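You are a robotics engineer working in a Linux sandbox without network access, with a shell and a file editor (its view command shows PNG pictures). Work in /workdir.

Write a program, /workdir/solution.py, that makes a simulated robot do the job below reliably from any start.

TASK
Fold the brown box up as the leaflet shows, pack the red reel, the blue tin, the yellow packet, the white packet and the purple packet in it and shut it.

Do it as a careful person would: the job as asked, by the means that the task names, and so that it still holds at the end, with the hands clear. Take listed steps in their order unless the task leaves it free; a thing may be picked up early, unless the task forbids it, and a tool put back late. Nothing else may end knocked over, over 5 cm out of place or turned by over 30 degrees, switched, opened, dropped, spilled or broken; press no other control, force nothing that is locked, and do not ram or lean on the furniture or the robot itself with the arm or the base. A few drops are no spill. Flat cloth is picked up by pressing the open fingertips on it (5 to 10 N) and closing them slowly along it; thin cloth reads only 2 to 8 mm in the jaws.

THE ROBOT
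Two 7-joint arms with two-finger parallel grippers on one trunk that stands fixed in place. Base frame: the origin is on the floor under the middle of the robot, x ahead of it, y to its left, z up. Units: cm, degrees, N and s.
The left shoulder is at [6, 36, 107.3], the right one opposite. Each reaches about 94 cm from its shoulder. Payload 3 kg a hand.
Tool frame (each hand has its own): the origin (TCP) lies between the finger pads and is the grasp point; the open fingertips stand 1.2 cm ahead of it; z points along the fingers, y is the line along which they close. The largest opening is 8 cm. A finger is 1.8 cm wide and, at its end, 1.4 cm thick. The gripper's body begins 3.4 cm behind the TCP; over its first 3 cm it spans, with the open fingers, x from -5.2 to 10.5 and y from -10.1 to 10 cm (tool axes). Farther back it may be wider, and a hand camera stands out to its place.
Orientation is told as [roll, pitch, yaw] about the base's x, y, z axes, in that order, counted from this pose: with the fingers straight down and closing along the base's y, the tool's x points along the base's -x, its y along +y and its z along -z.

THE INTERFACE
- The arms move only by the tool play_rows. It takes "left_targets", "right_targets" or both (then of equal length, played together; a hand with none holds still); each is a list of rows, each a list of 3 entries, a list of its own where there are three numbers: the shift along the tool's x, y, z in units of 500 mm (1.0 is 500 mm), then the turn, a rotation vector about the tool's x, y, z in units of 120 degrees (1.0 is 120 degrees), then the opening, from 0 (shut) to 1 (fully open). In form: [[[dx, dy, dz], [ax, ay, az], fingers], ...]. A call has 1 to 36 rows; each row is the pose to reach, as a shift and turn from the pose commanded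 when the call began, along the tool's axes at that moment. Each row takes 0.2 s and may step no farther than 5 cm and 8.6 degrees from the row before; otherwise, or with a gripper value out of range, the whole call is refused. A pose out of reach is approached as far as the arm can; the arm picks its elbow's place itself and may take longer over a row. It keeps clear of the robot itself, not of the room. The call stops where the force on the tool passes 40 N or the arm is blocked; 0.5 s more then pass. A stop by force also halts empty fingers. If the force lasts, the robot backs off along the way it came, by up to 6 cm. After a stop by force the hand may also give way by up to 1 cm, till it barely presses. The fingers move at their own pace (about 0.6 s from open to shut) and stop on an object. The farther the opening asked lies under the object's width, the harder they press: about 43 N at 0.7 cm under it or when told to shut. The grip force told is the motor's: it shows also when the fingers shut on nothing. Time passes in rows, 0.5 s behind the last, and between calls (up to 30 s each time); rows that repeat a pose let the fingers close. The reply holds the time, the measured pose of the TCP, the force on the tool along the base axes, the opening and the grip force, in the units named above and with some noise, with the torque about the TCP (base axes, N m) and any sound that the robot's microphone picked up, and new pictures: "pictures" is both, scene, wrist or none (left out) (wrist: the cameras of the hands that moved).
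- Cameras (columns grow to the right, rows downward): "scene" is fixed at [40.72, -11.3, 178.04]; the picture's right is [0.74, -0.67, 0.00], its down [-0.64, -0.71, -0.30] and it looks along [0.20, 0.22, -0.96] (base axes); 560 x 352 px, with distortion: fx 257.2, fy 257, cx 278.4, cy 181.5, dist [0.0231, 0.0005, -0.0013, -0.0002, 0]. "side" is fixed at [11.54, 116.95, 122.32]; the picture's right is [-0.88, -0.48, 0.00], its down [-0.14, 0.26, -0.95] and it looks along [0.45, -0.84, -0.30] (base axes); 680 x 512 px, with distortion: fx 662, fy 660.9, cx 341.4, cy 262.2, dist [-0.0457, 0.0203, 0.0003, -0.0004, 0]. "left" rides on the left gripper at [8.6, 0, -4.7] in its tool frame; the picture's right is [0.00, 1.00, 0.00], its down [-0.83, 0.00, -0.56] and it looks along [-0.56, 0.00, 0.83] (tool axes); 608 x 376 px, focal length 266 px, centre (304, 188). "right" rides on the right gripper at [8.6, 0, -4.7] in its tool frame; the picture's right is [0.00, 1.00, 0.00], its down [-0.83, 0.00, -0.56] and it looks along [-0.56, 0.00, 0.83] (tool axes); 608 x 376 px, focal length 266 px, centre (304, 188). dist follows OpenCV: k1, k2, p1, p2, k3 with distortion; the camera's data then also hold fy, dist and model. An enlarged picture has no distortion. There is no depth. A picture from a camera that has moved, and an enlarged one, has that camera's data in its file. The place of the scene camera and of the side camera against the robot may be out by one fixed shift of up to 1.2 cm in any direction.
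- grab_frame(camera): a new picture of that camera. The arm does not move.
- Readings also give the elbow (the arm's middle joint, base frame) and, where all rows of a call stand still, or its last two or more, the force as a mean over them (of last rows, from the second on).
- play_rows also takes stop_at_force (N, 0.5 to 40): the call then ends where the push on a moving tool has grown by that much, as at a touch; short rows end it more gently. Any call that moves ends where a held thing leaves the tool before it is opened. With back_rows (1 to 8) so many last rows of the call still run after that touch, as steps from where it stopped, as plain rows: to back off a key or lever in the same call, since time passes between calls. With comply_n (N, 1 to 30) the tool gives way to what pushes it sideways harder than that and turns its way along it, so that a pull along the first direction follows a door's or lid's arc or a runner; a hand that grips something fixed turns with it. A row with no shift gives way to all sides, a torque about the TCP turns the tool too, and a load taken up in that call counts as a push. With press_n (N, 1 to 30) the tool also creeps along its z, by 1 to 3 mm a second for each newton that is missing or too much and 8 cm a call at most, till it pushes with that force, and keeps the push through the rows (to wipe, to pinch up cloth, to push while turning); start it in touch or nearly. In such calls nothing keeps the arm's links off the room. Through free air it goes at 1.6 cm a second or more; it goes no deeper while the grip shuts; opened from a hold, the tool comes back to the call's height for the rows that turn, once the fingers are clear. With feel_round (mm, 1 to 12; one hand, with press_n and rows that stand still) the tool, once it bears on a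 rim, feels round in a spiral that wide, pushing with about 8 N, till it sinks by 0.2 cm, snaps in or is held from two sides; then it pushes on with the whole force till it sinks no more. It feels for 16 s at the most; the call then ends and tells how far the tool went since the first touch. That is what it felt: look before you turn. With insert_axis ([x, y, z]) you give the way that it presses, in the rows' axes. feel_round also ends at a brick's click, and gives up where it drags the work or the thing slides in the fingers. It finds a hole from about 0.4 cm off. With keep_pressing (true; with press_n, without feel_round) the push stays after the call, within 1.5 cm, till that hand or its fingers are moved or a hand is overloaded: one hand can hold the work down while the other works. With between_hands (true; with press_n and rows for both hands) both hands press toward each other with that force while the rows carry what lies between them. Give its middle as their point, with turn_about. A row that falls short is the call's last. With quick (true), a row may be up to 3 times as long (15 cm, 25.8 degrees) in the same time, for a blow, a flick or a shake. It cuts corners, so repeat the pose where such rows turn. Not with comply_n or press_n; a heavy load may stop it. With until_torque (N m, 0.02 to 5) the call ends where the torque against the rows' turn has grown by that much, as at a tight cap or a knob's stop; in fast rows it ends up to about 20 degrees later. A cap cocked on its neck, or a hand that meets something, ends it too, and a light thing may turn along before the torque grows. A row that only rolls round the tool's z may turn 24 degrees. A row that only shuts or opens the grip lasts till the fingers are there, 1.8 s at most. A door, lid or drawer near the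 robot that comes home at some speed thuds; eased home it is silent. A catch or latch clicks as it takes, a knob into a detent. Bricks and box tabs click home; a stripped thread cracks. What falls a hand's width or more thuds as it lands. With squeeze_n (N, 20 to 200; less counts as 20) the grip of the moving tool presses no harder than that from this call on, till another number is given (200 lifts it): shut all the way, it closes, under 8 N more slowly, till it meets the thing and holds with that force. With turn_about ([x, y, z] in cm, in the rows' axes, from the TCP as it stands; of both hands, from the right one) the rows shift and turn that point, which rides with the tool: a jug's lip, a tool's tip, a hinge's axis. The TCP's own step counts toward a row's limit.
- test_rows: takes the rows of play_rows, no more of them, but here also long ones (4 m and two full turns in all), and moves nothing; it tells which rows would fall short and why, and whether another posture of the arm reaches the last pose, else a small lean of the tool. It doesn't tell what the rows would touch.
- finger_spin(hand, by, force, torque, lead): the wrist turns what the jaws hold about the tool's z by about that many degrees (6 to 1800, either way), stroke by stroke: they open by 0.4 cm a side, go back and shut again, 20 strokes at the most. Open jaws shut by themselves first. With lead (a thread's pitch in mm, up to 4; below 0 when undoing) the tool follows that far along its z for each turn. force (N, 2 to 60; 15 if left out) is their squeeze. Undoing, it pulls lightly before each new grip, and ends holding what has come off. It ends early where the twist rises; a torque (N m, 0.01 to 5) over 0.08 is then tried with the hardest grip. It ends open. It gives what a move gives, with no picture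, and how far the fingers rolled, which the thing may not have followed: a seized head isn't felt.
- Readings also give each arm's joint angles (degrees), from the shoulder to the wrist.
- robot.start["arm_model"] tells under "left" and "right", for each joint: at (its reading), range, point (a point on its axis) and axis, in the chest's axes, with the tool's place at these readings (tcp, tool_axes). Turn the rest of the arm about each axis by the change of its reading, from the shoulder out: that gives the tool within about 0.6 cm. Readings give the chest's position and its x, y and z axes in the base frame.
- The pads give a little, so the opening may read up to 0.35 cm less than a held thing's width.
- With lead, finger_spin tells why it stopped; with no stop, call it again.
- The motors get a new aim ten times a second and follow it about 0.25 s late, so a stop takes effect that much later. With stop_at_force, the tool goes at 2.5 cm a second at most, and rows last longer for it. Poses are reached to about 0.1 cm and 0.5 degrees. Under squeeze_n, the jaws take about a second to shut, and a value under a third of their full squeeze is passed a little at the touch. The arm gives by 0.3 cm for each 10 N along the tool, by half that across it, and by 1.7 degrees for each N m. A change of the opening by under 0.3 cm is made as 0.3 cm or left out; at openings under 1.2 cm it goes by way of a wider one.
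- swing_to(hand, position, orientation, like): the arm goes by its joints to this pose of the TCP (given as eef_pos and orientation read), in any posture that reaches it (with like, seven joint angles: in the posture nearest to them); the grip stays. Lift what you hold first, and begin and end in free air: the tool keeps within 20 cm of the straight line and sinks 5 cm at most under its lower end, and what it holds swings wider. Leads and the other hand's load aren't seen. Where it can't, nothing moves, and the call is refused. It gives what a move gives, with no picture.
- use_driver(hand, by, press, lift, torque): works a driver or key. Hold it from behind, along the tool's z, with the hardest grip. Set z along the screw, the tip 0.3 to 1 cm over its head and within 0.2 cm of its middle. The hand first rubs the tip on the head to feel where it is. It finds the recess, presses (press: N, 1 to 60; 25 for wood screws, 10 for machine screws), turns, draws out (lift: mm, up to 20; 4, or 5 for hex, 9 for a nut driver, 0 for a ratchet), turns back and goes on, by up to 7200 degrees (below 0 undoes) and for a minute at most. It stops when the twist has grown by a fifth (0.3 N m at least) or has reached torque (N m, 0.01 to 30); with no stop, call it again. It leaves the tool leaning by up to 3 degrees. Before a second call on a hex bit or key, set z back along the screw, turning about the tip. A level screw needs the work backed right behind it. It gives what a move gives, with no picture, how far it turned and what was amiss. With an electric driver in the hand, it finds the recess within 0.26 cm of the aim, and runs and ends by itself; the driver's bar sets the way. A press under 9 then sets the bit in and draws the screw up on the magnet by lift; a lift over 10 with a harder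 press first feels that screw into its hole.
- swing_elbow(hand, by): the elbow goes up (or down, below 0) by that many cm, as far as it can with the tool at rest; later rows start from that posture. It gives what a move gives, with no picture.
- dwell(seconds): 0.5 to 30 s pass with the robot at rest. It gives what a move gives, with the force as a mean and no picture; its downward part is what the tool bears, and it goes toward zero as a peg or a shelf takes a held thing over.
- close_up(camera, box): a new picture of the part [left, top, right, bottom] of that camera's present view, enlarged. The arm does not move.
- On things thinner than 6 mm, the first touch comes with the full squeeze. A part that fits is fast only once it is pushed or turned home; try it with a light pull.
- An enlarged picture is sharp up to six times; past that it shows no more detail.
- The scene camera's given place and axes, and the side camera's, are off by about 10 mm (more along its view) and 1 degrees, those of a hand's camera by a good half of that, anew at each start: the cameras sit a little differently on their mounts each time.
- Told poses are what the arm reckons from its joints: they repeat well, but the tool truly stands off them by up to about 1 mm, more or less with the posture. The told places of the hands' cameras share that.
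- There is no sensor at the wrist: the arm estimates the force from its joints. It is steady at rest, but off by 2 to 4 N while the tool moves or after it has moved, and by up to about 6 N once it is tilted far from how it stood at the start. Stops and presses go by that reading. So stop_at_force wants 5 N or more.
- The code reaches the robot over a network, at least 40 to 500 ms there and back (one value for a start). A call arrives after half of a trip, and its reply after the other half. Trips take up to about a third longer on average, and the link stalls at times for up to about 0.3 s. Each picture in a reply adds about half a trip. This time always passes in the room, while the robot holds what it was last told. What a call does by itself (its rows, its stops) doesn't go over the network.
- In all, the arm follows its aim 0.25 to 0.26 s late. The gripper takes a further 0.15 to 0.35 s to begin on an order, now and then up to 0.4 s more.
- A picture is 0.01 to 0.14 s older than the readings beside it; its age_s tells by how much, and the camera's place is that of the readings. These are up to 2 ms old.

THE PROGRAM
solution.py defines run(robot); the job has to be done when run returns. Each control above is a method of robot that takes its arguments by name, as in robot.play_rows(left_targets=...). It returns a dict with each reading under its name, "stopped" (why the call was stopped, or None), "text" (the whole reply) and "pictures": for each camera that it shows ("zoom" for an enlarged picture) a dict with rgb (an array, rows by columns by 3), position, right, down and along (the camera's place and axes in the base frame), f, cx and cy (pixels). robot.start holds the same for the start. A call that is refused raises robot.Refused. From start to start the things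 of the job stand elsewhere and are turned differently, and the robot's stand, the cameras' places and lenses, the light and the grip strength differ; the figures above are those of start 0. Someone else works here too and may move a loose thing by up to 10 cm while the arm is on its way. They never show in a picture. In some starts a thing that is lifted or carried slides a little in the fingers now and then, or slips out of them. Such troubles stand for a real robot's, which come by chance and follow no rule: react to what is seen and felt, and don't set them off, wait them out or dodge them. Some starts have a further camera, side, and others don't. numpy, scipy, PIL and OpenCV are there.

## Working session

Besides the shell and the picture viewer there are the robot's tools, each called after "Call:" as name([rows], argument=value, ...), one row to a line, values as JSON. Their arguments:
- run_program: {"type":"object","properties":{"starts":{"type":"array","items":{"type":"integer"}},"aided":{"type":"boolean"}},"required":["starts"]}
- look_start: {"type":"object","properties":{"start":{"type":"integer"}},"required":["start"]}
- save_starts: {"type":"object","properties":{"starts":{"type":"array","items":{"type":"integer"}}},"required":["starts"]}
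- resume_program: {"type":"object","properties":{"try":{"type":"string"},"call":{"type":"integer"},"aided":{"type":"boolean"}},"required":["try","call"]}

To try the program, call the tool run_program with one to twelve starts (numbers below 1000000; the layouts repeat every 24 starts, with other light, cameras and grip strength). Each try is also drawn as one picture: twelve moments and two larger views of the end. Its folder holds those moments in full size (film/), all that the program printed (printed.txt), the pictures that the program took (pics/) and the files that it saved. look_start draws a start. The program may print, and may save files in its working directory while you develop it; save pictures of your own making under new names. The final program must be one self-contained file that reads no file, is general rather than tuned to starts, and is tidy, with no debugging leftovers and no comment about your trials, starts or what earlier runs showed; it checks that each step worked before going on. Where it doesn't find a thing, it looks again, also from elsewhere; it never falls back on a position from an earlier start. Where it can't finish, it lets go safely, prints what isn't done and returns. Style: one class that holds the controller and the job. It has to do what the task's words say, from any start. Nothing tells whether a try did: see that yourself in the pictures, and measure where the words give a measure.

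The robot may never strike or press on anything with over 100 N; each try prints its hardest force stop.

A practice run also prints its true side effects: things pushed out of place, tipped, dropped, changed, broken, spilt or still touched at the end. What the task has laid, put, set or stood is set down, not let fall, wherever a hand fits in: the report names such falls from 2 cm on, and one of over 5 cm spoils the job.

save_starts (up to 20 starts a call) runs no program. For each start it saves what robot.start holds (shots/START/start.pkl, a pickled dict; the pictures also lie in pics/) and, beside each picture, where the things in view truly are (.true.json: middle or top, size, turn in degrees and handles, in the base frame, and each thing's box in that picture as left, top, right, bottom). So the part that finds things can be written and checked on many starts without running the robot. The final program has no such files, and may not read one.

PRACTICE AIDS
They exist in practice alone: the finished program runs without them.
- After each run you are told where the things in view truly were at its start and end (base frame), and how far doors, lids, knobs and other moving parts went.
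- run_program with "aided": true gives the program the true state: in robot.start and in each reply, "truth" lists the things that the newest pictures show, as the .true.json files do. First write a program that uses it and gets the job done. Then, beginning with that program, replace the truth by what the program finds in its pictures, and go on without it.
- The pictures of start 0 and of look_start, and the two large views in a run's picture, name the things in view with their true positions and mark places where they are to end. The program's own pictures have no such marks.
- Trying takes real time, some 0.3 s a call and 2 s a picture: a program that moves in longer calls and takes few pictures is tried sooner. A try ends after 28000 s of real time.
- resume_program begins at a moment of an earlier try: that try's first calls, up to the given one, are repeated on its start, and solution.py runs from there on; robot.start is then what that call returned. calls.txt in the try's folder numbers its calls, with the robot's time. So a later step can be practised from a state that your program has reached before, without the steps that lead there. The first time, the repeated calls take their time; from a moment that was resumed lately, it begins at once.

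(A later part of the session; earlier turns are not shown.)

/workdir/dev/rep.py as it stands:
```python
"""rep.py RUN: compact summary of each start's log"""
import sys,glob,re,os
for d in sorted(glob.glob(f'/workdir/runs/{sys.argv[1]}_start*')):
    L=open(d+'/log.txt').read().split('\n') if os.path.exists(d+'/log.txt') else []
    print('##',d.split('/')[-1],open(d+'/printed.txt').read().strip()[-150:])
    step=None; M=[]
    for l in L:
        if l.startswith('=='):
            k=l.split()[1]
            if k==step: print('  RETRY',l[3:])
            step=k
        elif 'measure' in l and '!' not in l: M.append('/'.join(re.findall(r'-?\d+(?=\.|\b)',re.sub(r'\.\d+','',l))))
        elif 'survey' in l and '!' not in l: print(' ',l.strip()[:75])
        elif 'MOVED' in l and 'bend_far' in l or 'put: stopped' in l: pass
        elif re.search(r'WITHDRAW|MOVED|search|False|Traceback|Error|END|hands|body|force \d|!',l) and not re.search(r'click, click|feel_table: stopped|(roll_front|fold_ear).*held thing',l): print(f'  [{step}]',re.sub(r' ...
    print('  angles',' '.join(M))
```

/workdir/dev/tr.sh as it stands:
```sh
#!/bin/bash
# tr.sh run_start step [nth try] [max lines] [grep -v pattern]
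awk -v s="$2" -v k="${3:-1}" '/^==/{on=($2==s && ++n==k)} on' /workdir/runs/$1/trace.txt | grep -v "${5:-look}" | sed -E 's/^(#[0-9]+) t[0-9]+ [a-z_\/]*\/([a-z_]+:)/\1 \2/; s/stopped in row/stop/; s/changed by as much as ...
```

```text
truly, at the start (base frame, cm): brown box middle [65.5, -5.2, 74.1], turned 163.0 degrees; red reel middle [54.5, 25.9, 74.9], turned -163.0 degrees; brown box inside top [65.5, -5.3, 74.3], turned 163.0 degrees; blue tin middle [71.3, 37.9, 74.9], turned 32.0 degrees; yellow packet middle [85.9, 16.3, 74.9], turned 38.0 degrees; white packet middle [70.6, -45.7, 74.8], turned -75.0 degrees; purple packet middle [56.9, -49.0, 74.9], turned 76.0 degrees; brown box lid middle [59.0, -26.3, 74.1], turned to 0.0 degrees (shut 90.0, open 0.0); brown box back wall middle [62.2, -16.0, 74.1], turned to -0.0 degrees (shut 90.0, open 0.0); brown box right front ear middle [56.6, 9.4, 74.1], turned to -0.0 degrees (shut 90.0, open 0.0); brown box left lid wing middle [70.1, -30.1, 74.1], turned to 0.0 degrees (shut 90.0, open 0.0); brown box right lid wing middle [47.6, -23.1, 74.1], turned to 0.0 degrees (shut 90.0, open 0.0); brown box left back ear middle [74.4, -19.7, 74.1], turned to 0.0 degrees (shut 90.0, open 0.0); brown box lid flap middle [55.9, -36.2, 74.1], turned to 0.0 degrees (shut 90.0, open 0.0); brown box right back ear middle [50.0, -12.1, 74.1], turned to 0.0 degrees (shut 90.0, open 0.0); brown box inner wall middle [70.6, 11.3, 74.1], turned to -0.0 degrees (shut 90.0, open 0.0)
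truly, at the end (base frame, cm): brown box middle [57.7, 2.6, 74.1], turned 180.0 degrees; red reel middle [61.9, -1.7, 75.2], turned 157.0 degrees; brown box inside top [57.7, 2.5, 74.3], turned 180.0 degrees; blue tin middle [53.2, -2.2, 75.2], turned -11.0 degrees; yellow packet middle [52.1, 5.8, 75.2], turned -90.0 degrees; white packet middle [56.5, 4.7, 75.1], turned 90.0 degrees; purple packet middle [63.0, 5.9, 75.2], turned 90.0 degrees; brown box wall top middle [57.8, 11.0, 79.5], turned to 87.1 degrees (shut 90.0, open 0.0); brown box lid flap middle [57.8, 10.2, 77.4], turned to 87.9 degrees (shut 90.0, open 0.0); brown box front wall middle [57.8, 11.3, 76.8], turned to 89.5 degrees (shut 90.0, open 0.0); brown box inner wall middle [57.8, 10.6, 76.9], turned to 92.2 degrees (shut 90.0, open 0.0); brown box left front ear middle [65.0, 10.9, 76.8], turned to 89.6 degrees (shut 90.0, open 0.0); brown box right front ear middle [50.6, 11.0, 76.8], turned to 89.6 degrees (shut 90.0, open 0.0); brown box lid middle [57.7, 1.9, 79.5], turned to 91.8 degrees (shut 90.0, open 0.0); brown box left lid wing middle [67.2, 2.2, 77.5], turned to 95.8 degrees (shut 90.0, open 0.0); brown box left side middle [67.9, 2.6, 76.8], turned to 90.5 degrees (shut 90.0, open 0.0)
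truly, parts that move: brown box lid turns from 90 (shut) to 0 (open) degrees: 0 at the start, -1.8 to 91.8 on the way, 91.8 at the end; brown box back wall turns from 90 (shut) to 0 (open) degrees: -0 at the start, -0 to 90.7 on the way, 87.8 at the end; brown box right front ear turns from 90 (shut) to 0 (open) degrees: -0 at the start, -23.9 to 144.8 on the way, 89.6 at the end; brown box left lid wing turns from 90 (shut) to 0 (open) degrees: 0 at the start, 0 to 162.4 on the way, 95.8 at the end; brown box right lid wing turns from 90 (shut) to 0 (open) degrees: 0 at the start, 0 to 161.7 on the way, 95.3 at the end; brown box left back ear turns from 90 (shut) to 0 (open) degrees: 0 at the start, -27.3 to 162.6 on the way, 95.7 at the end; brown box lid flap turns from 90 (shut) to 0 (open) degrees: 0 at the start, 0 to 136 on the way, 87.9 at the end; brown box right back ear turns from 90 (shut) to 0 (open) degrees: 0 at the start, -23.9 to 161.4 on the way, 90.6 at the end
The box is folded, packed and shut.

start 123: the program ran to its end; ended at 1248 s after 489 calls; force stops 0; side effects: none; picture: runs/083_start123/film.png
truly, at the start (base frame, cm): brown box middle [62.9, 11.7, 74.1], turned 154.0 degrees; red reel middle [63.2, 49.9, 74.9], turned -84.0 degrees; brown box inside top [62.9, 11.5, 74.3], turned 154.0 degrees; blue tin middle [52.9, 36.6, 74.9], turned -113.0 degrees; yellow packet middle [83.8, 41.9, 74.9], turned -116.0 degrees; white packet middle [67.5, -44.6, 74.8], turned 16.0 degrees; purple packet middle [67.7, -23.5, 74.9], turned -171.0 degrees; brown box right front ear middle [56.3, 27.4, 74.1], turned to -0.0 degrees (shut 90.0, open 0.0); brown box left lid wing middle [63.8, -13.7, 74.1], turned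 to 0.0 degrees (shut 90.0, open 0.0); brown box left back ear middle [69.6, -4.0, 74.1], turned to 0.0 degrees (shut 90.0, open 0.0); brown box right side middle [51.4, 17.2, 74.1], turned to 0.0 degrees (shut 90.0, open 0.0); brown box lid middle [53.4, -8.3, 74.1], turned to -0.0 degrees (shut 90.0, open 0.0); brown box inner wall middle [70.4, 27.2, 74.1], turned to -0.0 degrees (shut 90.0, open 0.0); brown box wall top middle [69.1, 24.6, 74.1], turned to -0.0 degrees (shut 90.0, open 0.0); brown box front wall middle [67.8, 21.9, 74.1], turned to -0.0 degrees (shut 90.0, open 0.0); brown box lid flap middle [48.9, -17.6, 74.1], turned to 0.0 degrees (shut 90.0, open 0.0)
truly, at the end (base frame, cm): brown box middle [57.4, 2.6, 74.1], turned 180.0 degrees; red reel middle [61.6, -2.1, 75.2], turned -124.0 degrees; brown box inside top [57.4, 2.5, 74.3], turned 180.0 degrees; blue tin middle [52.9, -1.9, 75.2], turned -154.0 degrees; yellow packet middle [52.0, 5.9, 75.2], turned -90.0 degrees; white packet middle [56.4, 4.7, 75.1], turned 90.0 degrees; purple packet middle [62.6, 6.1, 75.2], turned -90.0 degrees; brown box wall top middle [57.4, 11.0, 79.5], turned to 88.0 degrees (shut 90.0, open 0.0); brown box lid flap middle [57.4, 10.2, 77.4], turned to 87.8 degrees (shut 90.0, open 0.0); brown box front wall middle [57.4, 11.3, 76.8], turned to 89.5 degrees (shut 90.0, open 0.0); brown box inner wall middle [57.4, 10.6, 76.9], turned to 91.2 degrees (shut 90.0, open 0.0); brown box left front ear middle [64.6, 11.0, 76.8], turned to 89.6 degrees (shut 90.0, open 0.0); brown box right front ear middle [50.3, 11.0, 76.8], turned to 89.6 degrees (shut 90.0, open 0.0); brown box lid middle [57.4, 1.9, 79.5], turned to 91.9 degrees (shut 90.0, open 0.0); brown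 box left lid wing middle [66.9, 2.3, 77.5], turned to 95.9 degrees (shut 90.0, open 0.0); brown box left side middle [67.5, 2.6, 76.8], turned to 90.3 degrees (shut 90.0, open 0.0)
truly, parts that move: brown box right front ear turns from 90 (shut) to 0 (open) degrees: -0 at the start, -23.8 to 144.7 on the way, 89.6 at the end; brown box left lid wing turns from 90 (shut) to 0 (open) degrees: 0 at the start, 0 to 162.9 on the way, 95.9 at the end; brown box left back ear turns from 90 (shut) to 0 (open) degrees: 0 at the start, -26 to 163.5 on the way, 96.1 at the end; brown box right side turns from 90 (shut) to 0 (open) degrees: 0 at the start, 0 to 144.8 on the way, 90.8 at the end; brown box lid turns from 90 (shut) to 0 (open) degrees: -0 at the start, -1.8 to 91.9 on the way, 91.9 at the end; brown box inner wall turns from 90 (shut) to 0 (open) degrees: -0 at the start, -0 to 109.3 on the way, 91.2 at the end; brown box wall top turns from 90 (shut) to 0 (open) degrees: -0 at the start, -0 to 98.5 on the way, 88 at the end; brown box front wall turns from 90 (shut) to 0 (open) degrees: -0 at the start, -0 to 90.5 on the way, 89.5 at the end
The box is folded, packed and shut.

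start 124: the program ran to its end; ended at 1483 s after 589 calls; force stops 6, the hardest at 48 N; side effects: none; picture: runs/083_start124/film.png
truly, at the start (base frame, cm): brown box middle [64.2, 3.2, 74.1], turned 161.0 degrees; red reel middle [55.6, 26.4, 74.9], turned 90.0 degrees; brown box inside top [64.2, 3.0, 74.3], turned 161.0 degrees; blue tin middle [66.7, 38.0, 74.9], turned -33.0 degrees; yellow packet middle [91.9, 35.4, 74.9], turned -98.0 degrees; white packet middle [78.7, -37.1, 74.8], turned -37.0 degrees; purple packet middle [69.5, -40.9, 74.9], turned 125.0 degrees; brown box inner wall middle [69.9, 19.5, 74.1], turned to -0.0 degrees (shut 90.0, open 0.0); brown box wall top middle [68.9, 16.7, 74.1], turned to -0.0 degrees (shut 90.0, open 0.0); brown box right front ear middle [55.8, 18.0, 74.1], turned to -0.0 degrees (shut 90.0, open 0.0); brown box front wall middle [68.0, 13.9, 74.1], turned to -0.0 degrees (shut 90.0, open 0.0); brown box right lid wing middle [45.7, -14.2, 74.1], turned to 0.0 degrees (shut 90.0, open 0.0); brown box lid middle [57.0, -17.7, 74.1], turned to 0.0 degrees (shut 90.0, open 0.0); brown box lid flap middle [53.6, -27.5, 74.1], turned to 0.0 degrees (shut 90.0, open 0.0); brown box back wall middle [60.5, -7.5, 74.1], turned to -0.0 degrees (shut 90.0, open 0.0); brown box right back ear middle [48.5, -3.2, 74.1], turned to 0.0 degrees (shut 90.0, open 0.0)
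truly, at the end (base frame, cm): brown box middle [50.4, 5.0, 74.1], turned 177.0 degrees; red reel middle [54.4, 1.1, 75.2], turned 49.0 degrees; brown box inside top [50.4, 4.8, 74.3], turned 177.0 degrees; blue tin middle [44.8, 3.4, 75.2], turned -83.0 degrees; yellow packet middle [44.2, 9.6, 75.2], turned -93.0 degrees; white packet middle [49.5, 8.4, 75.1], turned 76.0 degrees; purple packet middle [55.6, 7.9, 75.2], turned 87.0 degrees
truly, parts that move: brown box inner wall turns from 90 (shut) to 0 (open) degrees: -0 at the start, -0 to 109.4 on the way, 91.8 at the end; brown box wall top turns from 90 (shut) to 0 (open) degrees: -0 at the start, -0 to 98.1 on the way, 87.4 at the end; brown box right front ear turns from 90 (shut) to 0 (open) degrees: -0 at the start, -23.7 to 146.3 on the way, 89.6 at the end; brown box front wall turns from 90 (shut) to 0 (open) degrees: -0 at the start, -0.6 to 90.7 on the way, 89.5 at the end; brown box right lid wing turns from 90 (shut) to 0 (open) degrees: 0 at the start, 0 to 161.1 on the way, 94.6 at the end; brown box lid turns from 90 (shut) to 0 (open) degrees: 0 at the start, -1.5 to 87.5 on the way, 85.2 at the end; brown box lid flap turns from 90 (shut) to 0 (open) degrees: 0 at the start, 0 to 134.1 on the way, 91.9 at the end; brown box back wall turns from 90 (shut) to 0 (open) degrees: -0 at the start, -0 to 90.6 on the way, 87.1 at the end
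Stopped, as a hand was stopped. Not done: shut the box, push the box onto the table.

start 125: the program ran to its end; ended at 1312 s after 493 calls; force stops 2, the hardest at 48 N; side effects: none; picture: runs/083_start125/film.png
truly, at the start (base frame, cm): brown box middle [62.3, -7.5, 74.1], turned -164.0 degrees; red reel middle [76.2, 18.7, 74.9], turned -156.0 degrees; brown box inside top [62.4, -7.7, 74.3], turned -164.0 degrees; blue tin middle [85.2, 23.3, 74.9], turned -127.0 degrees; yellow packet middle [54.5, 33.5, 74.9], turned 17.0 degrees; white packet middle [73.6, -56.6, 74.8], turned -136.0 degrees; purple packet middle [61.2, -57.3, 74.9], turned -104.0 degrees; brown box right back ear middle [53.0, -21.8, 74.1], turned to 0.0 degrees (shut 90.0, open 0.0); brown box inner wall middle [57.6, 9.1, 74.1], turned to -0.0 degrees (shut 90.0, open 0.0); brown box right lid wing middle [57.1, -32.3, 74.1], turned to 0.0 degrees (shut 90.0, open 0.0); brown box wall top middle [58.4, 6.3, 74.1], turned to -0.0 degrees (shut 90.0, open 0.0); brown box left front ear middle [71.6, 6.8, 74.1], turned to -0.0 degrees (shut 90.0, open 0.0); brown box front wall middle [59.2, 3.4, 74.1], turned to -0.0 degrees (shut 90.0, open 0.0); brown box right side middle [50.0, -11.0, 74.1], turned to 0.0 degrees (shut 90.0, open 0.0); brown box back wall middle [65.4, -18.4, 74.1], turned to -0.0 degrees (shut 90.0, open 0.0); brown box lid middle [68.3, -28.8, 74.1], turned to 0.0 degrees (shut 90.0, open 0.0)
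truly, at the end (base frame, cm): brown box middle [57.5, 2.2, 74.1], turned 180.0 degrees; red reel middle [61.8, -1.5, 75.2], turned 180.0 degrees; brown box inside top [57.5, 2.1, 74.3], turned 180.0 degrees; blue tin middle [52.8, -1.3, 75.2], turned -174.0 degrees; yellow packet middle [52.1, 5.6, 75.2], turned -91.0 degrees; white packet middle [56.5, 4.4, 75.1], turned -92.0 degrees; purple packet middle [63.0, 5.3, 75.2], turned -90.0 degrees; brown box wall top middle [57.6, 10.6, 79.4], turned to 91.9 degrees (shut 90.0, open 0.0); brown box lid flap middle [57.6, 9.8, 77.3], turned to 87.6 degrees (shut 90.0, open 0.0); brown box front wall middle [57.6, 10.9, 76.8], turned to 89.5 degrees (shut 90.0, open 0.0); brown box inner wall middle [57.6, 10.2, 76.8], turned to 87.3 degrees (shut 90.0, open 0.0); brown box left front ear middle [64.7, 10.5, 76.7], turned to 89.6 degrees (shut 90.0, open 0.0); brown box right front ear middle [50.4, 10.6, 76.7], turned to 89.6 degrees (shut 90.0, open 0.0); brown box lid middle [57.5, 1.5, 79.5], turned to 92.1 degrees (shut 90.0, open 0.0); brown box left lid wing middle [67.0, 1.8, 77.4], turned to 96.8 degrees (shut 90.0, open 0.0); brown box left side middle [67.6, 2.2, 76.8], turned to 91.4 degrees (shut 90.0, open 0.0)
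truly, parts that move: brown box right back ear turns from 90 (shut) to 0 (open) degrees: 0 at the start, -25.1 to 163.1 on the way, 91.7 at the end; brown box inner wall turns from 90 (shut) to 0 (open) degrees: -0 at the start, -0 to 109 on the way, 87.3 at the end; brown box right lid wing turns from 90 (shut) to 0 (open) degrees: 0 at the start, 0 to 163.2 on the way, 96.3 at the end; brown box wall top turns from 90 (shut) to 0 (open) degrees: -0 at the start, -0 to 97.8 on the way, 91.9 at the end; brown box left front ear turns from 90 (shut) to 0 (open) degrees: -0 at the start, -26.6 to 147.5 on the way, 89.6 at the end; brown box front wall turns from 90 (shut) to 0 (open) degrees: -0 at the start, -0.1 to 90.5 on the way, 89.5 at the end; brown box right side turns from 90 (shut) to 0 (open) degrees: 0 at the start, 0 to 145.3 on the way, 91.4 at the end; brown box back wall turns from 90 (shut) to 0 (open) degrees: -0 at the start, -0 to 90.6 on the way, 87.7 at the end
The box is folded, packed and shut.

start 126: the program ran to its end; ended at 1241 s after 453 calls; force stops 0; side effects: none; picture: runs/083_start126/film.png
truly, at the start (base frame, cm): brown box middle [68.2, 1.3, 74.1], turned -164.0 degrees; red reel middle [60.1, 30.5, 74.9], turned -17.0 degrees; brown box inside top [68.2, 1.2, 74.3], turned -164.0 degrees; blue tin middle [69.2, 33.6, 74.9], turned -117.0 degrees; yellow packet middle [85.4, 23.1, 74.9], turned -50.0 degrees; white packet middle [81.8, -36.7, 74.8], turned 180.0 degrees; purple packet middle [74.4, -44.0, 74.9], turned -171.0 degrees; brown box right lid wing middle [62.9, -23.5, 74.1], turned to 0.0 degrees (shut 90.0, open 0.0); brown box right back ear middle [58.9, -13.0, 74.1], turned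 to 0.0 degrees (shut 90.0, open 0.0); brown box right side middle [55.8, -2.1, 74.1], turned to 0.0 degrees (shut 90.0, open 0.0); brown box lid middle [74.2, -20.0, 74.1], turned to 0.0 degrees (shut 90.0, open 0.0); brown box back wall middle [71.2, -9.6, 74.1], turned to -0.0 degrees (shut 90.0, open 0.0); brown box right front ear middle [52.8, 8.7, 74.1], turned to -0.0 degrees (shut 90.0, open 0.0); brown box inner wall middle [63.5, 17.9, 74.1], turned to -0.0 degrees (shut 90.0, open 0.0); brown box wall top middle [64.3, 15.1, 74.1], turned to -0.0 degrees (shut 90.0, open 0.0); brown box lid flap middle [76.9, -30.0, 74.1], turned to 0.0 degrees (shut 90.0, open 0.0)
truly, at the end (base frame, cm): brown box middle [57.6, 2.9, 74.1], turned -179.0 degrees; red reel middle [61.9, -1.6, 75.2], turned -86.0 degrees; brown box inside top [57.6, 2.7, 74.3], turned -179.0 degrees; blue tin middle [53.0, -1.9, 75.2], turned -158.0 degrees; yellow packet middle [51.7, 5.9, 75.2], turned -88.0 degrees; white packet middle [56.3, 4.8, 75.1], turned -88.0 degrees; purple packet middle [62.6, 6.4, 75.2], turned -89.0 degrees; brown box wall top middle [57.5, 11.2, 79.5], turned to 87.9 degrees (shut 90.0, open 0.0); brown box lid flap middle [57.5, 10.4, 77.4], turned to 88.0 degrees (shut 90.0, open 0.0); brown box front wall middle [57.5, 11.5, 76.8], turned to 89.5 degrees (shut 90.0, open 0.0); brown box inner wall middle [57.5, 10.8, 76.9], turned to 91.3 degrees (shut 90.0, open 0.0); brown box left front ear middle [64.7, 11.3, 76.8], turned to 89.6 degrees (shut 90.0, open 0.0); brown box right front ear middle [50.3, 11.1, 76.8], turned to 89.6 degrees (shut 90.0, open 0.0); brown box lid middle [57.6, 2.1, 79.5], turned to 91.7 degrees (shut 90.0, open 0.0);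 brown box left lid wing middle [67.1, 2.6, 77.5], turned to 96.2 degrees (shut 90.0, open 0.0); brown box left side middle [67.7, 2.9, 76.8], turned to 90.3 degrees (shut 90.0, open 0.0)
truly, parts that move: brown box right lid wing turns from 90 (shut) to 0 (open) degrees: 0 at the start, 0 to 162.1 on the way, 95.8 at the end; brown box right back ear turns from 90 (shut) to 0 (open) degrees: 0 at the start, -24.8 to 160.9 on the way, 90.9 at the end; brown box right side turns from 90 (shut) to 0 (open) degrees: 0 at the start, 0 to 145.2 on the way, 90.2 at the end; brown box lid turns from 90 (shut) to 0 (open) degrees: 0 at the start, -1.7 to 91.7 on the way, 91.7 at the end; brown box back wall turns from 90 (shut) to 0 (open) degrees: -0 at the start, -0 to 90.7 on the way, 87.6 at the end; brown box right front ear turns from 90 (shut) to 0 (open) degrees: -0 at the start, -24.8 to 147.2 on the way, 89.6 at the end; brown box inner wall turns from 90 (shut) to 0 (open) degrees: -0 at the start, -0 to 109.4 on the way, 91.3 at the end; brown box wall top turns from 90 (shut) to 0 (open) degrees: -0 at the start, -0 to 98.5 on the way, 87.9 at the end
The box is folded, packed and shut.

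start 127: the program ran to its end; ended at 1368 s after 556 calls; force stops 1, the hardest at 43 N; side effects: none; picture: runs/083_start127/film.png
truly, at the start (base frame, cm): brown box middle [68.6, -15.7, 74.1], turned 7.0 degrees; red reel middle [52.6, 21.6, 74.9], turned 175.0 degrees; brown box inside top [68.6, -15.5, 74.3], turned 7.0 degrees; blue tin middle [67.1, 29.2, 74.9], turned 21.0 degrees; yellow packet middle [54.1, 30.0, 74.9], turned -96.0 degrees; white packet middle [69.0, -42.6, 74.8], turned 116.0 degrees; purple packet middle [76.4, -52.7, 74.9], turned 46.0 degrees; brown box lid flap middle [64.6, 16.6, 74.1], turned to 0.0 degrees (shut 90.0, open 0.0); brown box left front ear middle [57.3, -28.4, 74.1], turned to -0.0 degrees (shut 90.0, open 0.0); brown box lid middle [65.9, 6.3, 74.1], turned to 0.0 degrees (shut 90.0, open 0.0); brown box inner wall middle [70.7, -32.8, 74.1], turned to -0.0 degrees (shut 90.0, open 0.0); brown box wall top middle [70.4, -29.9, 74.1], turned to -0.0 degrees (shut 90.0, open 0.0); brown box left lid wing middle [54.2, 5.2, 74.1], turned to 0.0 degrees (shut 90.0, open 0.0); brown box right lid wing middle [77.5, 8.1, 74.1], turned to 0.0 degrees (shut 90.0, open 0.0); brown box front wall middle [70.0, -26.9, 74.1], turned to -0.0 degrees (shut 90.0, open 0.0); brown box back wall middle [67.2, -4.4, 74.1], turned to -0.0 degrees (shut 90.0, open 0.0)
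truly, at the end (base frame, cm): brown box middle [57.6, 2.9, 74.1], turned -179.0 degrees; red reel middle [61.8, -1.7, 75.2], turned 136.0 degrees; brown box inside top [57.6, 2.7, 74.3], turned -179.0 degrees; blue tin middle [53.2, -1.9, 75.2], turned -22.0 degrees; yellow packet middle [51.9, 5.8, 75.2], turned -89.0 degrees; white packet middle [56.3, 4.6, 75.1], turned -89.0 degrees; purple packet middle [62.9, 6.0, 75.2], turned 91.0 degrees; brown box wall top middle [57.5, 11.2, 79.5], turned to 88.0 degrees (shut 90.0, open 0.0); brown box lid flap middle [57.5, 10.4, 77.4], turned to 87.9 degrees (shut 90.0, open 0.0); brown box front wall middle [57.5, 11.5, 76.8], turned to 89.5 degrees (shut 90.0, open 0.0); brown box inner wall middle [57.5, 10.8, 76.9], turned to 91.2 degrees (shut 90.0, open 0.0); brown box left front ear middle [64.7, 11.3, 76.8], turned to 89.6 degrees (shut 90.0, open 0.0); brown box right front ear middle [50.3, 11.1, 76.8], turned to 89.6 degrees (shut 90.0, open 0.0); brown box lid middle [57.6, 2.2, 79.5], turned to 91.7 degrees (shut 90.0, open 0.0); brown box left lid wing middle [67.2, 2.7, 77.5], turned to 95.2 degrees (shut 90.0, open 0.0); brown box left side middle [67.8, 3.0, 76.8], turned to 90.2 degrees (shut 90.0, open 0.0)
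truly, parts that move: brown box lid flap turns from 90 (shut) to 0 (open) degrees: 0 at the start, 0 to 134 on the way, 87.9 at the end; brown box left front ear turns from 90 (shut) to 0 (open) degrees: -0 at the start, -26.8 to 143.4 on the way, 89.6 at the end; brown box lid turns from 90 (shut) to 0 (open) degrees: 0 at the start, -1.9 to 91.7 on the way, 91.7 at the end; brown box inner wall turns from 90 (shut) to 0 (open) degrees: -0 at the start, -0 to 109.3 on the way, 91.2 at the end; brown box wall top turns from 90 (shut) to 0 (open) degrees: -0 at the start, -0 to 98.3 on the way, 88 at the end; brown box left lid wing turns from 90 (shut) to 0 (open) degrees: 0 at the start, 0 to 161.7 on the way, 95.2 at the end; brown box right lid wing turns from 90 (shut) to 0 (open) degrees: 0 at the start, 0 to 162.7 on the way, 95.5 at the end; brown box front wall turns from 90 (shut) to 0 (open) degrees: -0 at the start, -14.2 to 90.5 on the way, 89.5 at the end
The box is folded, packed and shut.
```

```bash
cd /workdir; python3 dev/rep.py 083 | grep -v "survey\|force 3\|lay_out/rock$\|END\|angles" | cut -c1-170; W=220 dev/tr.sh 083_start124 20 1 16
```

```text
## 083_start116 The box is folded, packed and shut.
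  [8] #210 ! roll_front/latch_front: stopped in row 3 (left hand): passed its limit at 60 N
  [12] #326 WITHDRAW the flap doesn't stay folded ['attempt', 'f', 'fold']
  RETRY 12 fold the flap (call 331, t 808)
## 083_start117 The box is folded, packed and shut.
  [8] #210 ! roll_front/latch_front: stopped in row 2 (left hand): passed its limit at 40 N
## 083_start118 The box is folded, packed and shut.
  [1] #63 slide yellow packet False [ 77.72  27.83 136.  ] [85.4, 12.9, 74.9] 135.0 0
  [1] search yellow packet
## 083_start119 The box is folded, packed and shut.
## 083_start120 The box is folded, packed and shut.
  [3] #100 ! fold_side/crease: stopped in row 29 (right hand): passed its limit at 40 N
  [3] #103 WITHDRAW a hand was stopped ['f', 'fold', 'fold_side', 'crease', 'go', 'move']
  RETRY 3 fold the near side (call 109, t 290)
  [12] #341 WITHDRAW the flap doesn't stay folded ['attempt', 'f', 'fold']
  RETRY 12 fold the flap (call 346, t 961)
  [12] #366 WITHDRAW the flap doesn't stay folded ['attempt', 'f', 'fold']
  RETRY 12 fold the flap (call 371, t 1027)
  [12] #391 WITHDRAW the flap doesn't stay folded ['attempt', 'f', 'fold']
  RETRY 12 fold the flap (call 396, t 1092)
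  [12] #416 WITHDRAW the flap doesn't stay folded ['attempt', 'f', 'fold']
  RETRY 12 fold the flap (call 421, t 1157)
## 083_start121 The box is folded, packed and shut.
  [8] #205 ! roll_front/latch_front: stopped in row 2 (left hand): passed its limit at 51 N
  [12] #319 WITHDRAW the flap doesn't stay folded ['attempt', 'f', 'fold']
  RETRY 12 fold the flap (call 324, t 869)
## 083_start122 The box is folded, packed and shut.
## 083_start123 The box is folded, packed and shut.
## 083_start124 Stopped, as a hand was stopped. Not done: shut the box, push the box onto the table.
  [20] #452 ! shut: stopped in row 13 (right hand): passed its limit at 48 N
  [20] #455 WITHDRAW a hand was stopped ['attempt', 'f', 'fold', 'shut', 'go', 'move']
  RETRY 20 shut the box (call 460, t 1170)
  [20] #471 ! shut: stopped in row 13 (right hand): passed its limit at 42 N
  [20] #474 WITHDRAW a hand was stopped ['attempt', 'f', 'fold', 'shut', 'go', 'move']
  RETRY 20 shut the box (call 479, t 1208)
  [20] #496 ! shut: stopped in row 26 (left hand): passed its limit at 45 N
  [20] #499 WITHDRAW a hand was stopped ['attempt', 'f', 'fold', 'shut', 'go', 'move']
  RETRY 20 shut the box (call 505, t 1273)
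  [20] #523 ! shut: stopped in row 26 (left hand): passed its limit at 44 N
  [20] #526 WITHDRAW a hand was stopped ['attempt', 'f', 'fold', 'shut', 'go', 'move']
  RETRY 20 shut the box (call 532, t 1341)
  [20] #551 ! shut: stopped in row 26 (left hand): passed its limit at 42 N
  [20] #554 WITHDRAW a hand was stopped ['attempt', 'f', 'fold', 'shut', 'go', 'move']
  RETRY 20 shut the box (call 560, t 1412)
  [20] #579 ! shut: stopped in row 26 (left hand): passed its limit at 46 N
  [20] #582 WITHDRAW a hand was stopped ['attempt', 'f', 'fold', 'shut', 'go', 'move']
## 083_start125 The box is folded, packed and shut.
  [8] #202 ! roll_front/latch_front: stopped in row 2 (left hand): passed its limit at 43 N
  [13] #322 ! stand_up/lay_out/rock: stopped in row 23 (right hand): passed its limit at 48 N
  [13] #325 WITHDRAW a hand was stopped ['f', 'stand_up', 'lay_out', 'rock', 'go', 'move']
  [13] #328 MOVED brown box [50.8, 3.4, 74.1] -> [50.8, 4.9, 74.1] in withdraw/withdraw/grip
  RETRY 13 stand the box on its floor (call 331, t 891)
## 083_start126 The box is folded, packed and shut.
## 083_start127 The box is folded, packed and shut.
  [5] #166 MOVED brown box [51.5, 1.1, 74.7] -> [53.6, -1.0, 74.4] in fold_ear
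  [5] #166 ! fold_ear: stopped in row 2 (left hand): passed its limit at 43 N
  [5] #169 WITHDRAW a hand was stopped ['attempt', 'f', 'fold', 'fold_ear', 'go', 'move']
  RETRY 5 fold the near front ear (call 174, t 400)
== 20 shut the box
#446 t1138 travel:326 L(0.2,-11.1,25.0) F0,2,1 w5.1 e64 R(0.0,31.6,11.1) F0,0,2 w6.1 e79 
#447 swing:387 L(0.0,-11.2,25.0) F-1,2,1 w5.1 e32 
#448 swing:387 R(0.0,31.7,11.1) F-2,0,0 w6.1 e31 
#449 t1146 travel:333 L(-0.1,-11.2,4.5) F2,4,1 w5.1 e37 R(-0.0,31.7,4.9) F-2,1,2 w6.1 e35 
#450 t1147 shut:1249 L(0.1,-9.5,4.5) F0,1,1 w5.1 e37 B50.2,1.8,74.1,180,0 
#451 t1153 shut:1254 R(-0.1,10.7,9.5) F-1,1,1 w6.1 e38 B50.2,1.9,74.1,179,0 BaWa=57 Li=50
#452 t1156 shut:1256 R(-0.4,7.4,9.2) F-1,0,2 w6.1 e38 B50.3,2.7,74.1,180,0 BaWa=68 lBaEa=98 Li=56 ! stop 13 (right hand): passed its limit at 48 N 
#456 grip:1444 L(-0.2,-10.2,4.5) F0,0,1 w8.0 e37 B50.4,2.5,74.1,180,0 lBaEa=96
#457 lift:1445 L(-0.2,-10.2,11.0) F0,1,2 w8.0 e34 B50.4,2.6,74.1,180,0 
#458 grip:1444 R(-0.5,7.6,9.1) F-1,0,1 w8.0 e38 
#459 lift:1445 R(-0.4,7.6,11.0) F-1,0,0 w8.0 e37 B50.4,2.9,74.1,180,0 BaWa=63 Li=53
#460 t1170 park:727 L(2.4,-56.2,26.9) F1,0,-1 w8.0 e19 R(1.9,59.9,27.0) F-1,-1,2 w8.0 e20 
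```

View /workdir/runs/083_start124/film.png

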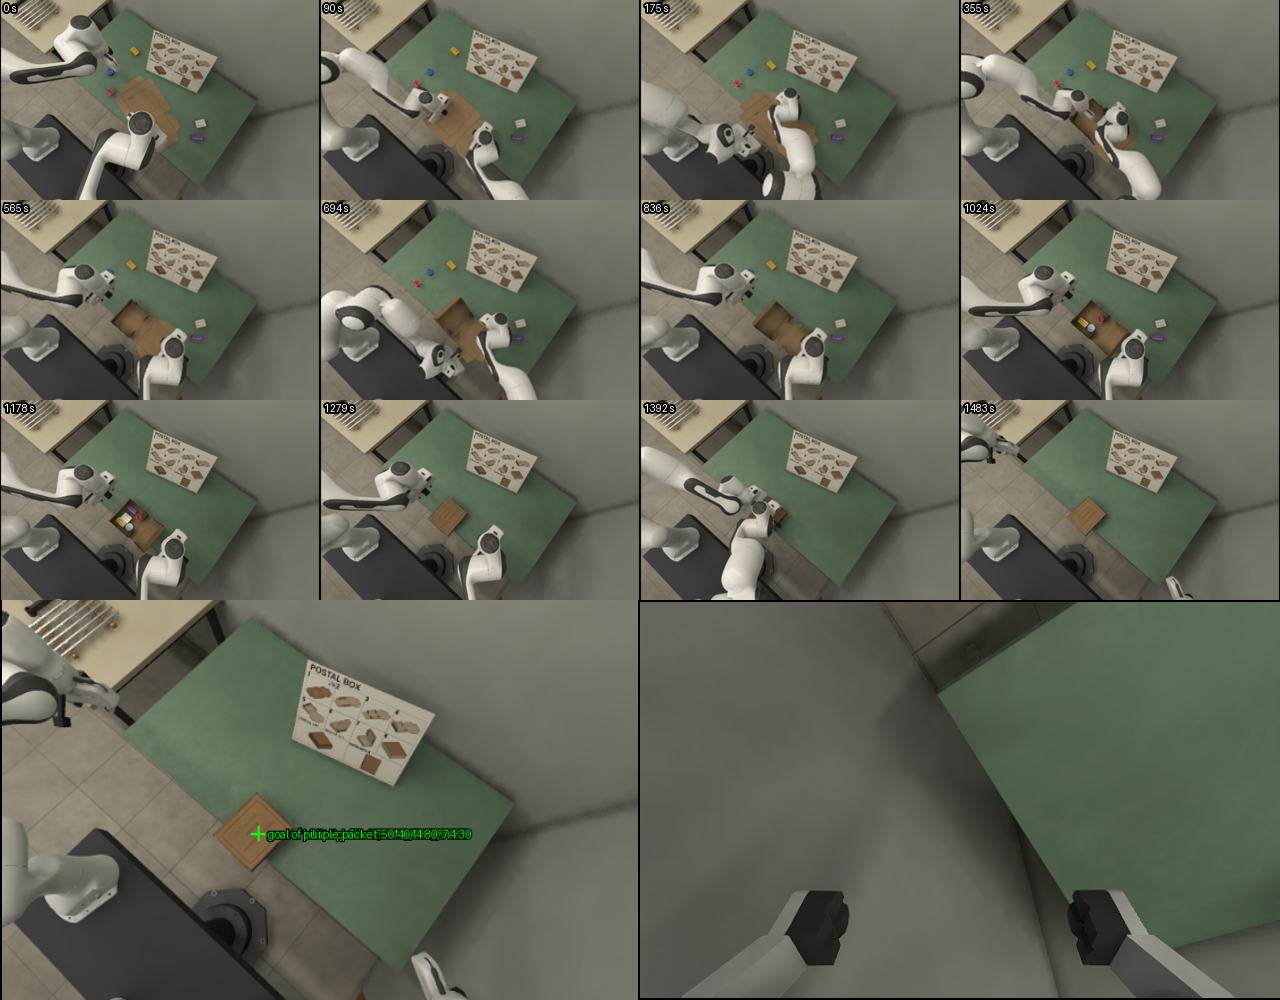

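```bash
cd /workdir && for d in runs/08[023]_start*; do r=$(basename $d); n=$(grep "^== .* shut the box" $d/trace.txt | head -1 | cut -d' ' -f2); echo "$r: $(W=250 dev/tr.sh $r $n 1 40 | grep " shut:" | sed -n '2,3p' | sed -E 's/.*shut:[0-9]+ //; s/w6.[0-9] e[0-9]+ //' | tr '\n' '|')" | cut -c1-210; done; grep "^  #.* look \|==" runs/083_start124/log.txt | sed -n '/== 6 /,$p' | cut -c1-200 | head -42
```

```text
080_start100: R(-0.1,10.7,9.6) F0,3,2 B50.7,1.6,74.1,-180,0 BaWa=82 Li=4|R(-0.1,5.2,8.2) F0,4,1 B50.7,1.8,74.2,-180,0 BaWa=91 Li=54|
080_start101: R(-0.1,10.7,9.6) F1,1,0 B50.4,1.9,74.1,-180,0 BaWa=81 Li=4|R(-0.1,5.3,8.1) F2,2,2 B50.4,2.1,74.1,-179,0 BaWa=91 Li=52|
080_start102: R(0.0,10.7,9.4) F2,2,-1 BaWa=81 Li=4|R(-0.1,5.3,8.0) F2,5,0 B50.7,2.1,74.1,180,0 BaWa=91 lBaEa=99 Li=54|
080_start103: R(0.0,10.7,9.6) F2,3,-2 B51.1,2.1,74.1,180,0 BaWa=81 Li=4|R(0.0,5.3,8.3) F-1,3,-1 B51.1,2.2,74.1,-180,0 BaWa=91 Li=51|
080_start104: R(0.0,10.6,9.7) F0,-1,0 B50.7,2.0,74.1,-180,0 BaWa=81 Li=4|R(0.0,5.2,8.2) F1,1,0 B50.6,2.1,74.1,-179,0 BaWa=91 Li=52|
080_start105: R(0.1,10.7,9.6) F1,1,-2 BaWa=82 Li=4|R(0.1,5.2,8.3) F0,2,2 B55.7,2.2,74.1,-180,0 BaWa=91 Li=52|
080_start106: R(-0.1,10.6,9.6) F1,1,1 BaWa=81 Li=4|R(-0.1,5.1,8.2) F2,3,1 B50.5,2.1,74.1,180,0 BaWa=91 Li=53|
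080_start107: R(0.1,10.7,9.7) F0,2,-2 BaWa=81 Li=4|R(0.1,5.3,8.2) F0,2,2 B50.6,2.0,74.1,-179,0 BaWa=91 Li=54|
080_start108: R(0.1,10.7,9.6) F3,4,1 B50.6,1.7,74.1,180,0 BaWa=82 Li=4|R(-0.0,5.2,8.1) F2,4,2 B50.6,1.9,74.1,180,0 BaWa=91 Li=54 rBaEa=97|
080_start109: R(-0.1,10.7,9.6) F3,4,1 B50.8,2.2,74.2,179,0 BaWa=81 Li=4|R(-0.1,5.3,8.2) F2,6,2 B50.8,2.4,74.1,180,0 BaWa=91 Li=52|
082_start112: R(-0.0,10.7,9.6) F1,3,-2 B50.4,1.9,74.1,180,0 BaWa=81 Li=4|R(-0.0,5.1,8.3) F1,6,-1 B50.4,2.1,74.1,180,0 BaWa=91 Li=52|
082_start113: R(-0.0,10.7,9.5) F-2,2,3 B50.2,2.0,74.1,180,0 BaWa=81 Li=4|R(-0.1,5.3,8.1) F-2,3,4 B50.1,2.2,74.1,-180,0 BaWa=91 Li=53|
082_start114: R(-0.0,10.7,9.5) F0,3,-1 BaWa=81 Li=4|R(-0.1,5.2,8.2) F0,3,3 B50.4,2.2,74.1,180,0 BaWa=91 lBaEa=94 Li=52|
082_start115: R(-0.0,10.7,9.6) F-1,1,-1 B50.3,1.8,74.1,-180,0 BaWa=81 Li=4|R(-0.0,5.2,8.2) F-2,2,0 B50.3,1.9,74.1,-180,0 BaWa=91 Li=53|
083_start116: R(0.0,10.6,9.6) F2,1,0 B50.2,1.8,74.1,180,0 BaWa=59 Li=48|R(0.0,5.2,8.2) F1,1,0 B50.3,1.8,74.1,180,0 BaWa=85 Li=62|
083_start117: R(0.0,10.7,9.6) F-1,3,-1 B50.0,2.1,74.1,-180,0 BaWa=82 Li=4|R(0.0,5.2,8.2) F-2,3,0 B50.0,2.2,74.1,-180,0 BaWa=91 Li=52|
083_start118: R(-0.0,10.7,9.6) F0,1,1 B55.1,2.1,74.1,-180,0 BaWa=82 Li=4 WaTo=88|R(-0.0,5.2,8.2) F-1,4,1 B55.1,2.3,74.1,-180,0 BaWa=91 Li=52|
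083_start119: R(-0.1,10.7,9.6) F-2,2,0 BaWa=81 Li=4|R(-0.1,5.3,8.2) F0,3,1 B50.3,2.2,74.1,-180,0 BaWa=91 Li=51|
083_start120: R(-0.1,10.7,9.6) F0,2,0 B50.4,1.9,74.1,180,0 BaWa=82 Li=4|R(-0.1,5.2,8.1) F2,2,1 B50.5,2.0,74.1,180,0 BaWa=91 Li=54 rBaEa=93|
083_start121: R(0.0,10.7,9.7) F2,3,-2 B55.5,2.1,74.1,180,0 BaWa=82 Li=4|R(0.1,5.2,8.2) F1,3,0 B55.5,2.2,74.1,-180,0 BaWa=91 Li=53|
083_start122: R(-0.0,10.6,9.5) F-2,3,1 BaWa=81 Li=4|R(-0.1,5.3,8.1) F0,4,1 B50.4,2.1,74.2,180,0 BaWa=91 Li=53|
083_start123: R(0.0,10.7,9.6) F0,3,1 B50.1,2.0,74.1,-180,0 BaWa=82 Li=4|R(-0.0,5.2,8.2) F0,4,2 B50.1,2.2,74.1,180,0 BaWa=91 Li=53|
083_start124: R(-0.1,10.7,9.5) F-1,1,1 B50.2,1.9,74.1,179,0 BaWa=57 Li=50|R(-0.4,7.4,9.2) F-1,0,2 B50.3,2.7,74.1,180,0 BaWa=68 lBaEa=98 Li=56 ! stop 13 (right hand): passed its limit at 48 N |
083_start125: R(-0.0,10.6,9.6) F2,2,-3 B50.3,2.1,74.1,180,0 BaWa=59 Li=48 WaTo=92|R(-0.1,5.2,8.2) F1,1,-1 B50.4,2.1,74.1,180,0 BaWa=85 Li=62|
083_start126: R(0.0,10.7,9.6) F0,1,0 B50.1,1.9,74.1,-180,0 BaWa=81 Li=4|R(-0.0,5.2,8.3) F2,3,1 B50.1,2.2,74.1,-180,0 BaWa=91 Li=51|
083_start127: R(-0.0,10.7,9.4) F-2,0,4 B50.2,1.9,74.1,-180,0 BaWa=82 Li=4|R(-0.1,5.3,8.0) F0,1,3 B50.2,2.1,74.1,-180,0 BaWa=91 Li=54|
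== 6 fold the far back ear (call 139, t 336)
  #156 t374 look [ 50.99   2.07 178.14] n(323, 0) other0 [51.0, 2.1, 74.2] 178.0 0 lBaEa=96
== 7 fold the near back ear (call 156, t 374)
  #173 t412 look [ 51.16   1.99 178.47] n(352, 0) other0 [51.2, 2.0, 74.2] 178.0 0 rBaEa=95
== 8 fold the front (call 173, t 412)
  #182 t427 look [ 50.41   1.98 179.89] n(295, 0) other0 [50.4, 2.0, 74.2] 180.0 0 
  #231 t565 look [ 50.66   2.1  179.92] n(319, 0) other0 [50.7, 2.1, 74.1] 180.0 0 BaWa=2 FrWa=90 InWa=90 lFrEa=90 lSi=90 rFrEa=90 rSi=89 WaTo=90
== 9 fold the back (call 231, t 565)
  #248 t615 look [ 50.79   1.9  180.07] n(217, 0) other(35, 40) [50.8, 1.9, 74.1] -180.0 0 LiFl=1
== 10 fold the far wing (call 248, t 615)
  #263 t657 look [ 50.26   1.92 179.88] n(314, 38) other(42, 0) [50.3, 0.1, 79.5] 180.0 38 BaWa=39 lBaEa=95 rBaEa=94
  #279 t705 look [ 50.7    2.2  179.18] n(283, 38) other(38, 0) [50.7, 0.4, 79.5] 179.0 38 BaWa=38 lLiWi=24 rLiWi=1
  #293 t747 look [ 50.73   2.17 179.15] n(278, 38) other(44, 0) [50.7, 0.3, 79.4] 179.0 38 lLiWi=96
== 11 fold the near wing (call 293, t 747)
  #308 t793 look [ 50.74   2.2  179.25] n(216, 38) other(40, 0) [50.8, 0.4, 79.4] 179.0 38 rLiWi=95
== 12 fold the flap (call 308, t 793)
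  #323 t836 look [ 50.76   2.34 179.45] n(244, 38) other(41, 0) [50.8, 0.4, 79.4] 179.0 37 LiFl=78
== 13 stand the box on its floor (call 323, t 836)
  #327 t841 look [ 50.78   2.36 179.43] n(201, 38) other(40, 0) [50.8, 0.4, 79.4] 179.0 37 
  #341 t882 look [ 50.11   1.79 179.82] n(199, 0) other(92, 28) [50.2, 1.8, 74.1] 180.0 0 
== 14 pack the red reel (call 341, t 882)
  #359 t928 look [ 50.17   1.77 179.81] n(191, 0) other0 [50.2, 1.8, 74.1] 180.0 0 BaWa=36
== 15 pack the blue tin (call 361, t 932)
  #379 t975 look [ 50.16   1.76 179.82] n(223, 0) other0 [50.2, 1.8, 74.1] 180.0 0 
== 16 pack the yellow packet (call 381, t 978)
  #400 t1024 look [ 50.14   1.79 179.79] n(207, 0) other0 [50.2, 1.8, 74.1] 180.0 0 
== 17 pack the white packet (call 402, t 1028)
  #422 t1080 look [ 50.13   1.85 179.87] n(200, 0) other0 [50.2, 1.9, 74.1] 180.0 0 
== 18 pack the purple packet (call 424, t 1083)
  #443 t1130 look [ 50.13   1.86 179.79] n(226, 0) other0 [50.2, 1.9, 74.1] 180.0 0 
== 19 check the packing (call 445, t 1134)
== 20 shut the box (call 445, t 1134)
== 20 shut the box (call 460, t 1170)
  #466 t1178 look [ 50.33   2.91 179.66] n(202, 0) other0 [50.4, 2.9, 74.1] 180.0 0 BaWa=63 Li=32 rBaEa=95
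== 20 shut the box (call 479, t 1208)
  #484 t1214 look [ 50.54   4.09 179.68] n(200, 0) other0 [50.6, 4.1, 74.1] 180.0 0 BaWa=64 lBaEa=96 Li=32 rBaEa=96 rLiWi=94
== 20 shut the box (call 505, t 1273)
  #510 t1279 look [ 50.53   4.22 180.01] n(168, 0) other0 [50.6, 4.2, 74.1] -180.0 0 BaWa=87 lBaEa=95 Li=85
== 20 shut the box (call 532, t 1341)
  #537 t1347 look [ 50.52   4.4  178.51] n(178, 0) other0 [50.6, 4.4, 74.1] 179.0 0 BaWa=87
== 20 shut the box (call 560, t 1412)
  #565 t1419 look [ 50.67   4.57 177.96] n(173, 0) other0 [50.7, 4.6, 74.1] 178.0 0 BaWa=87 Li=86 rBaEa=95 WaTo=88
```

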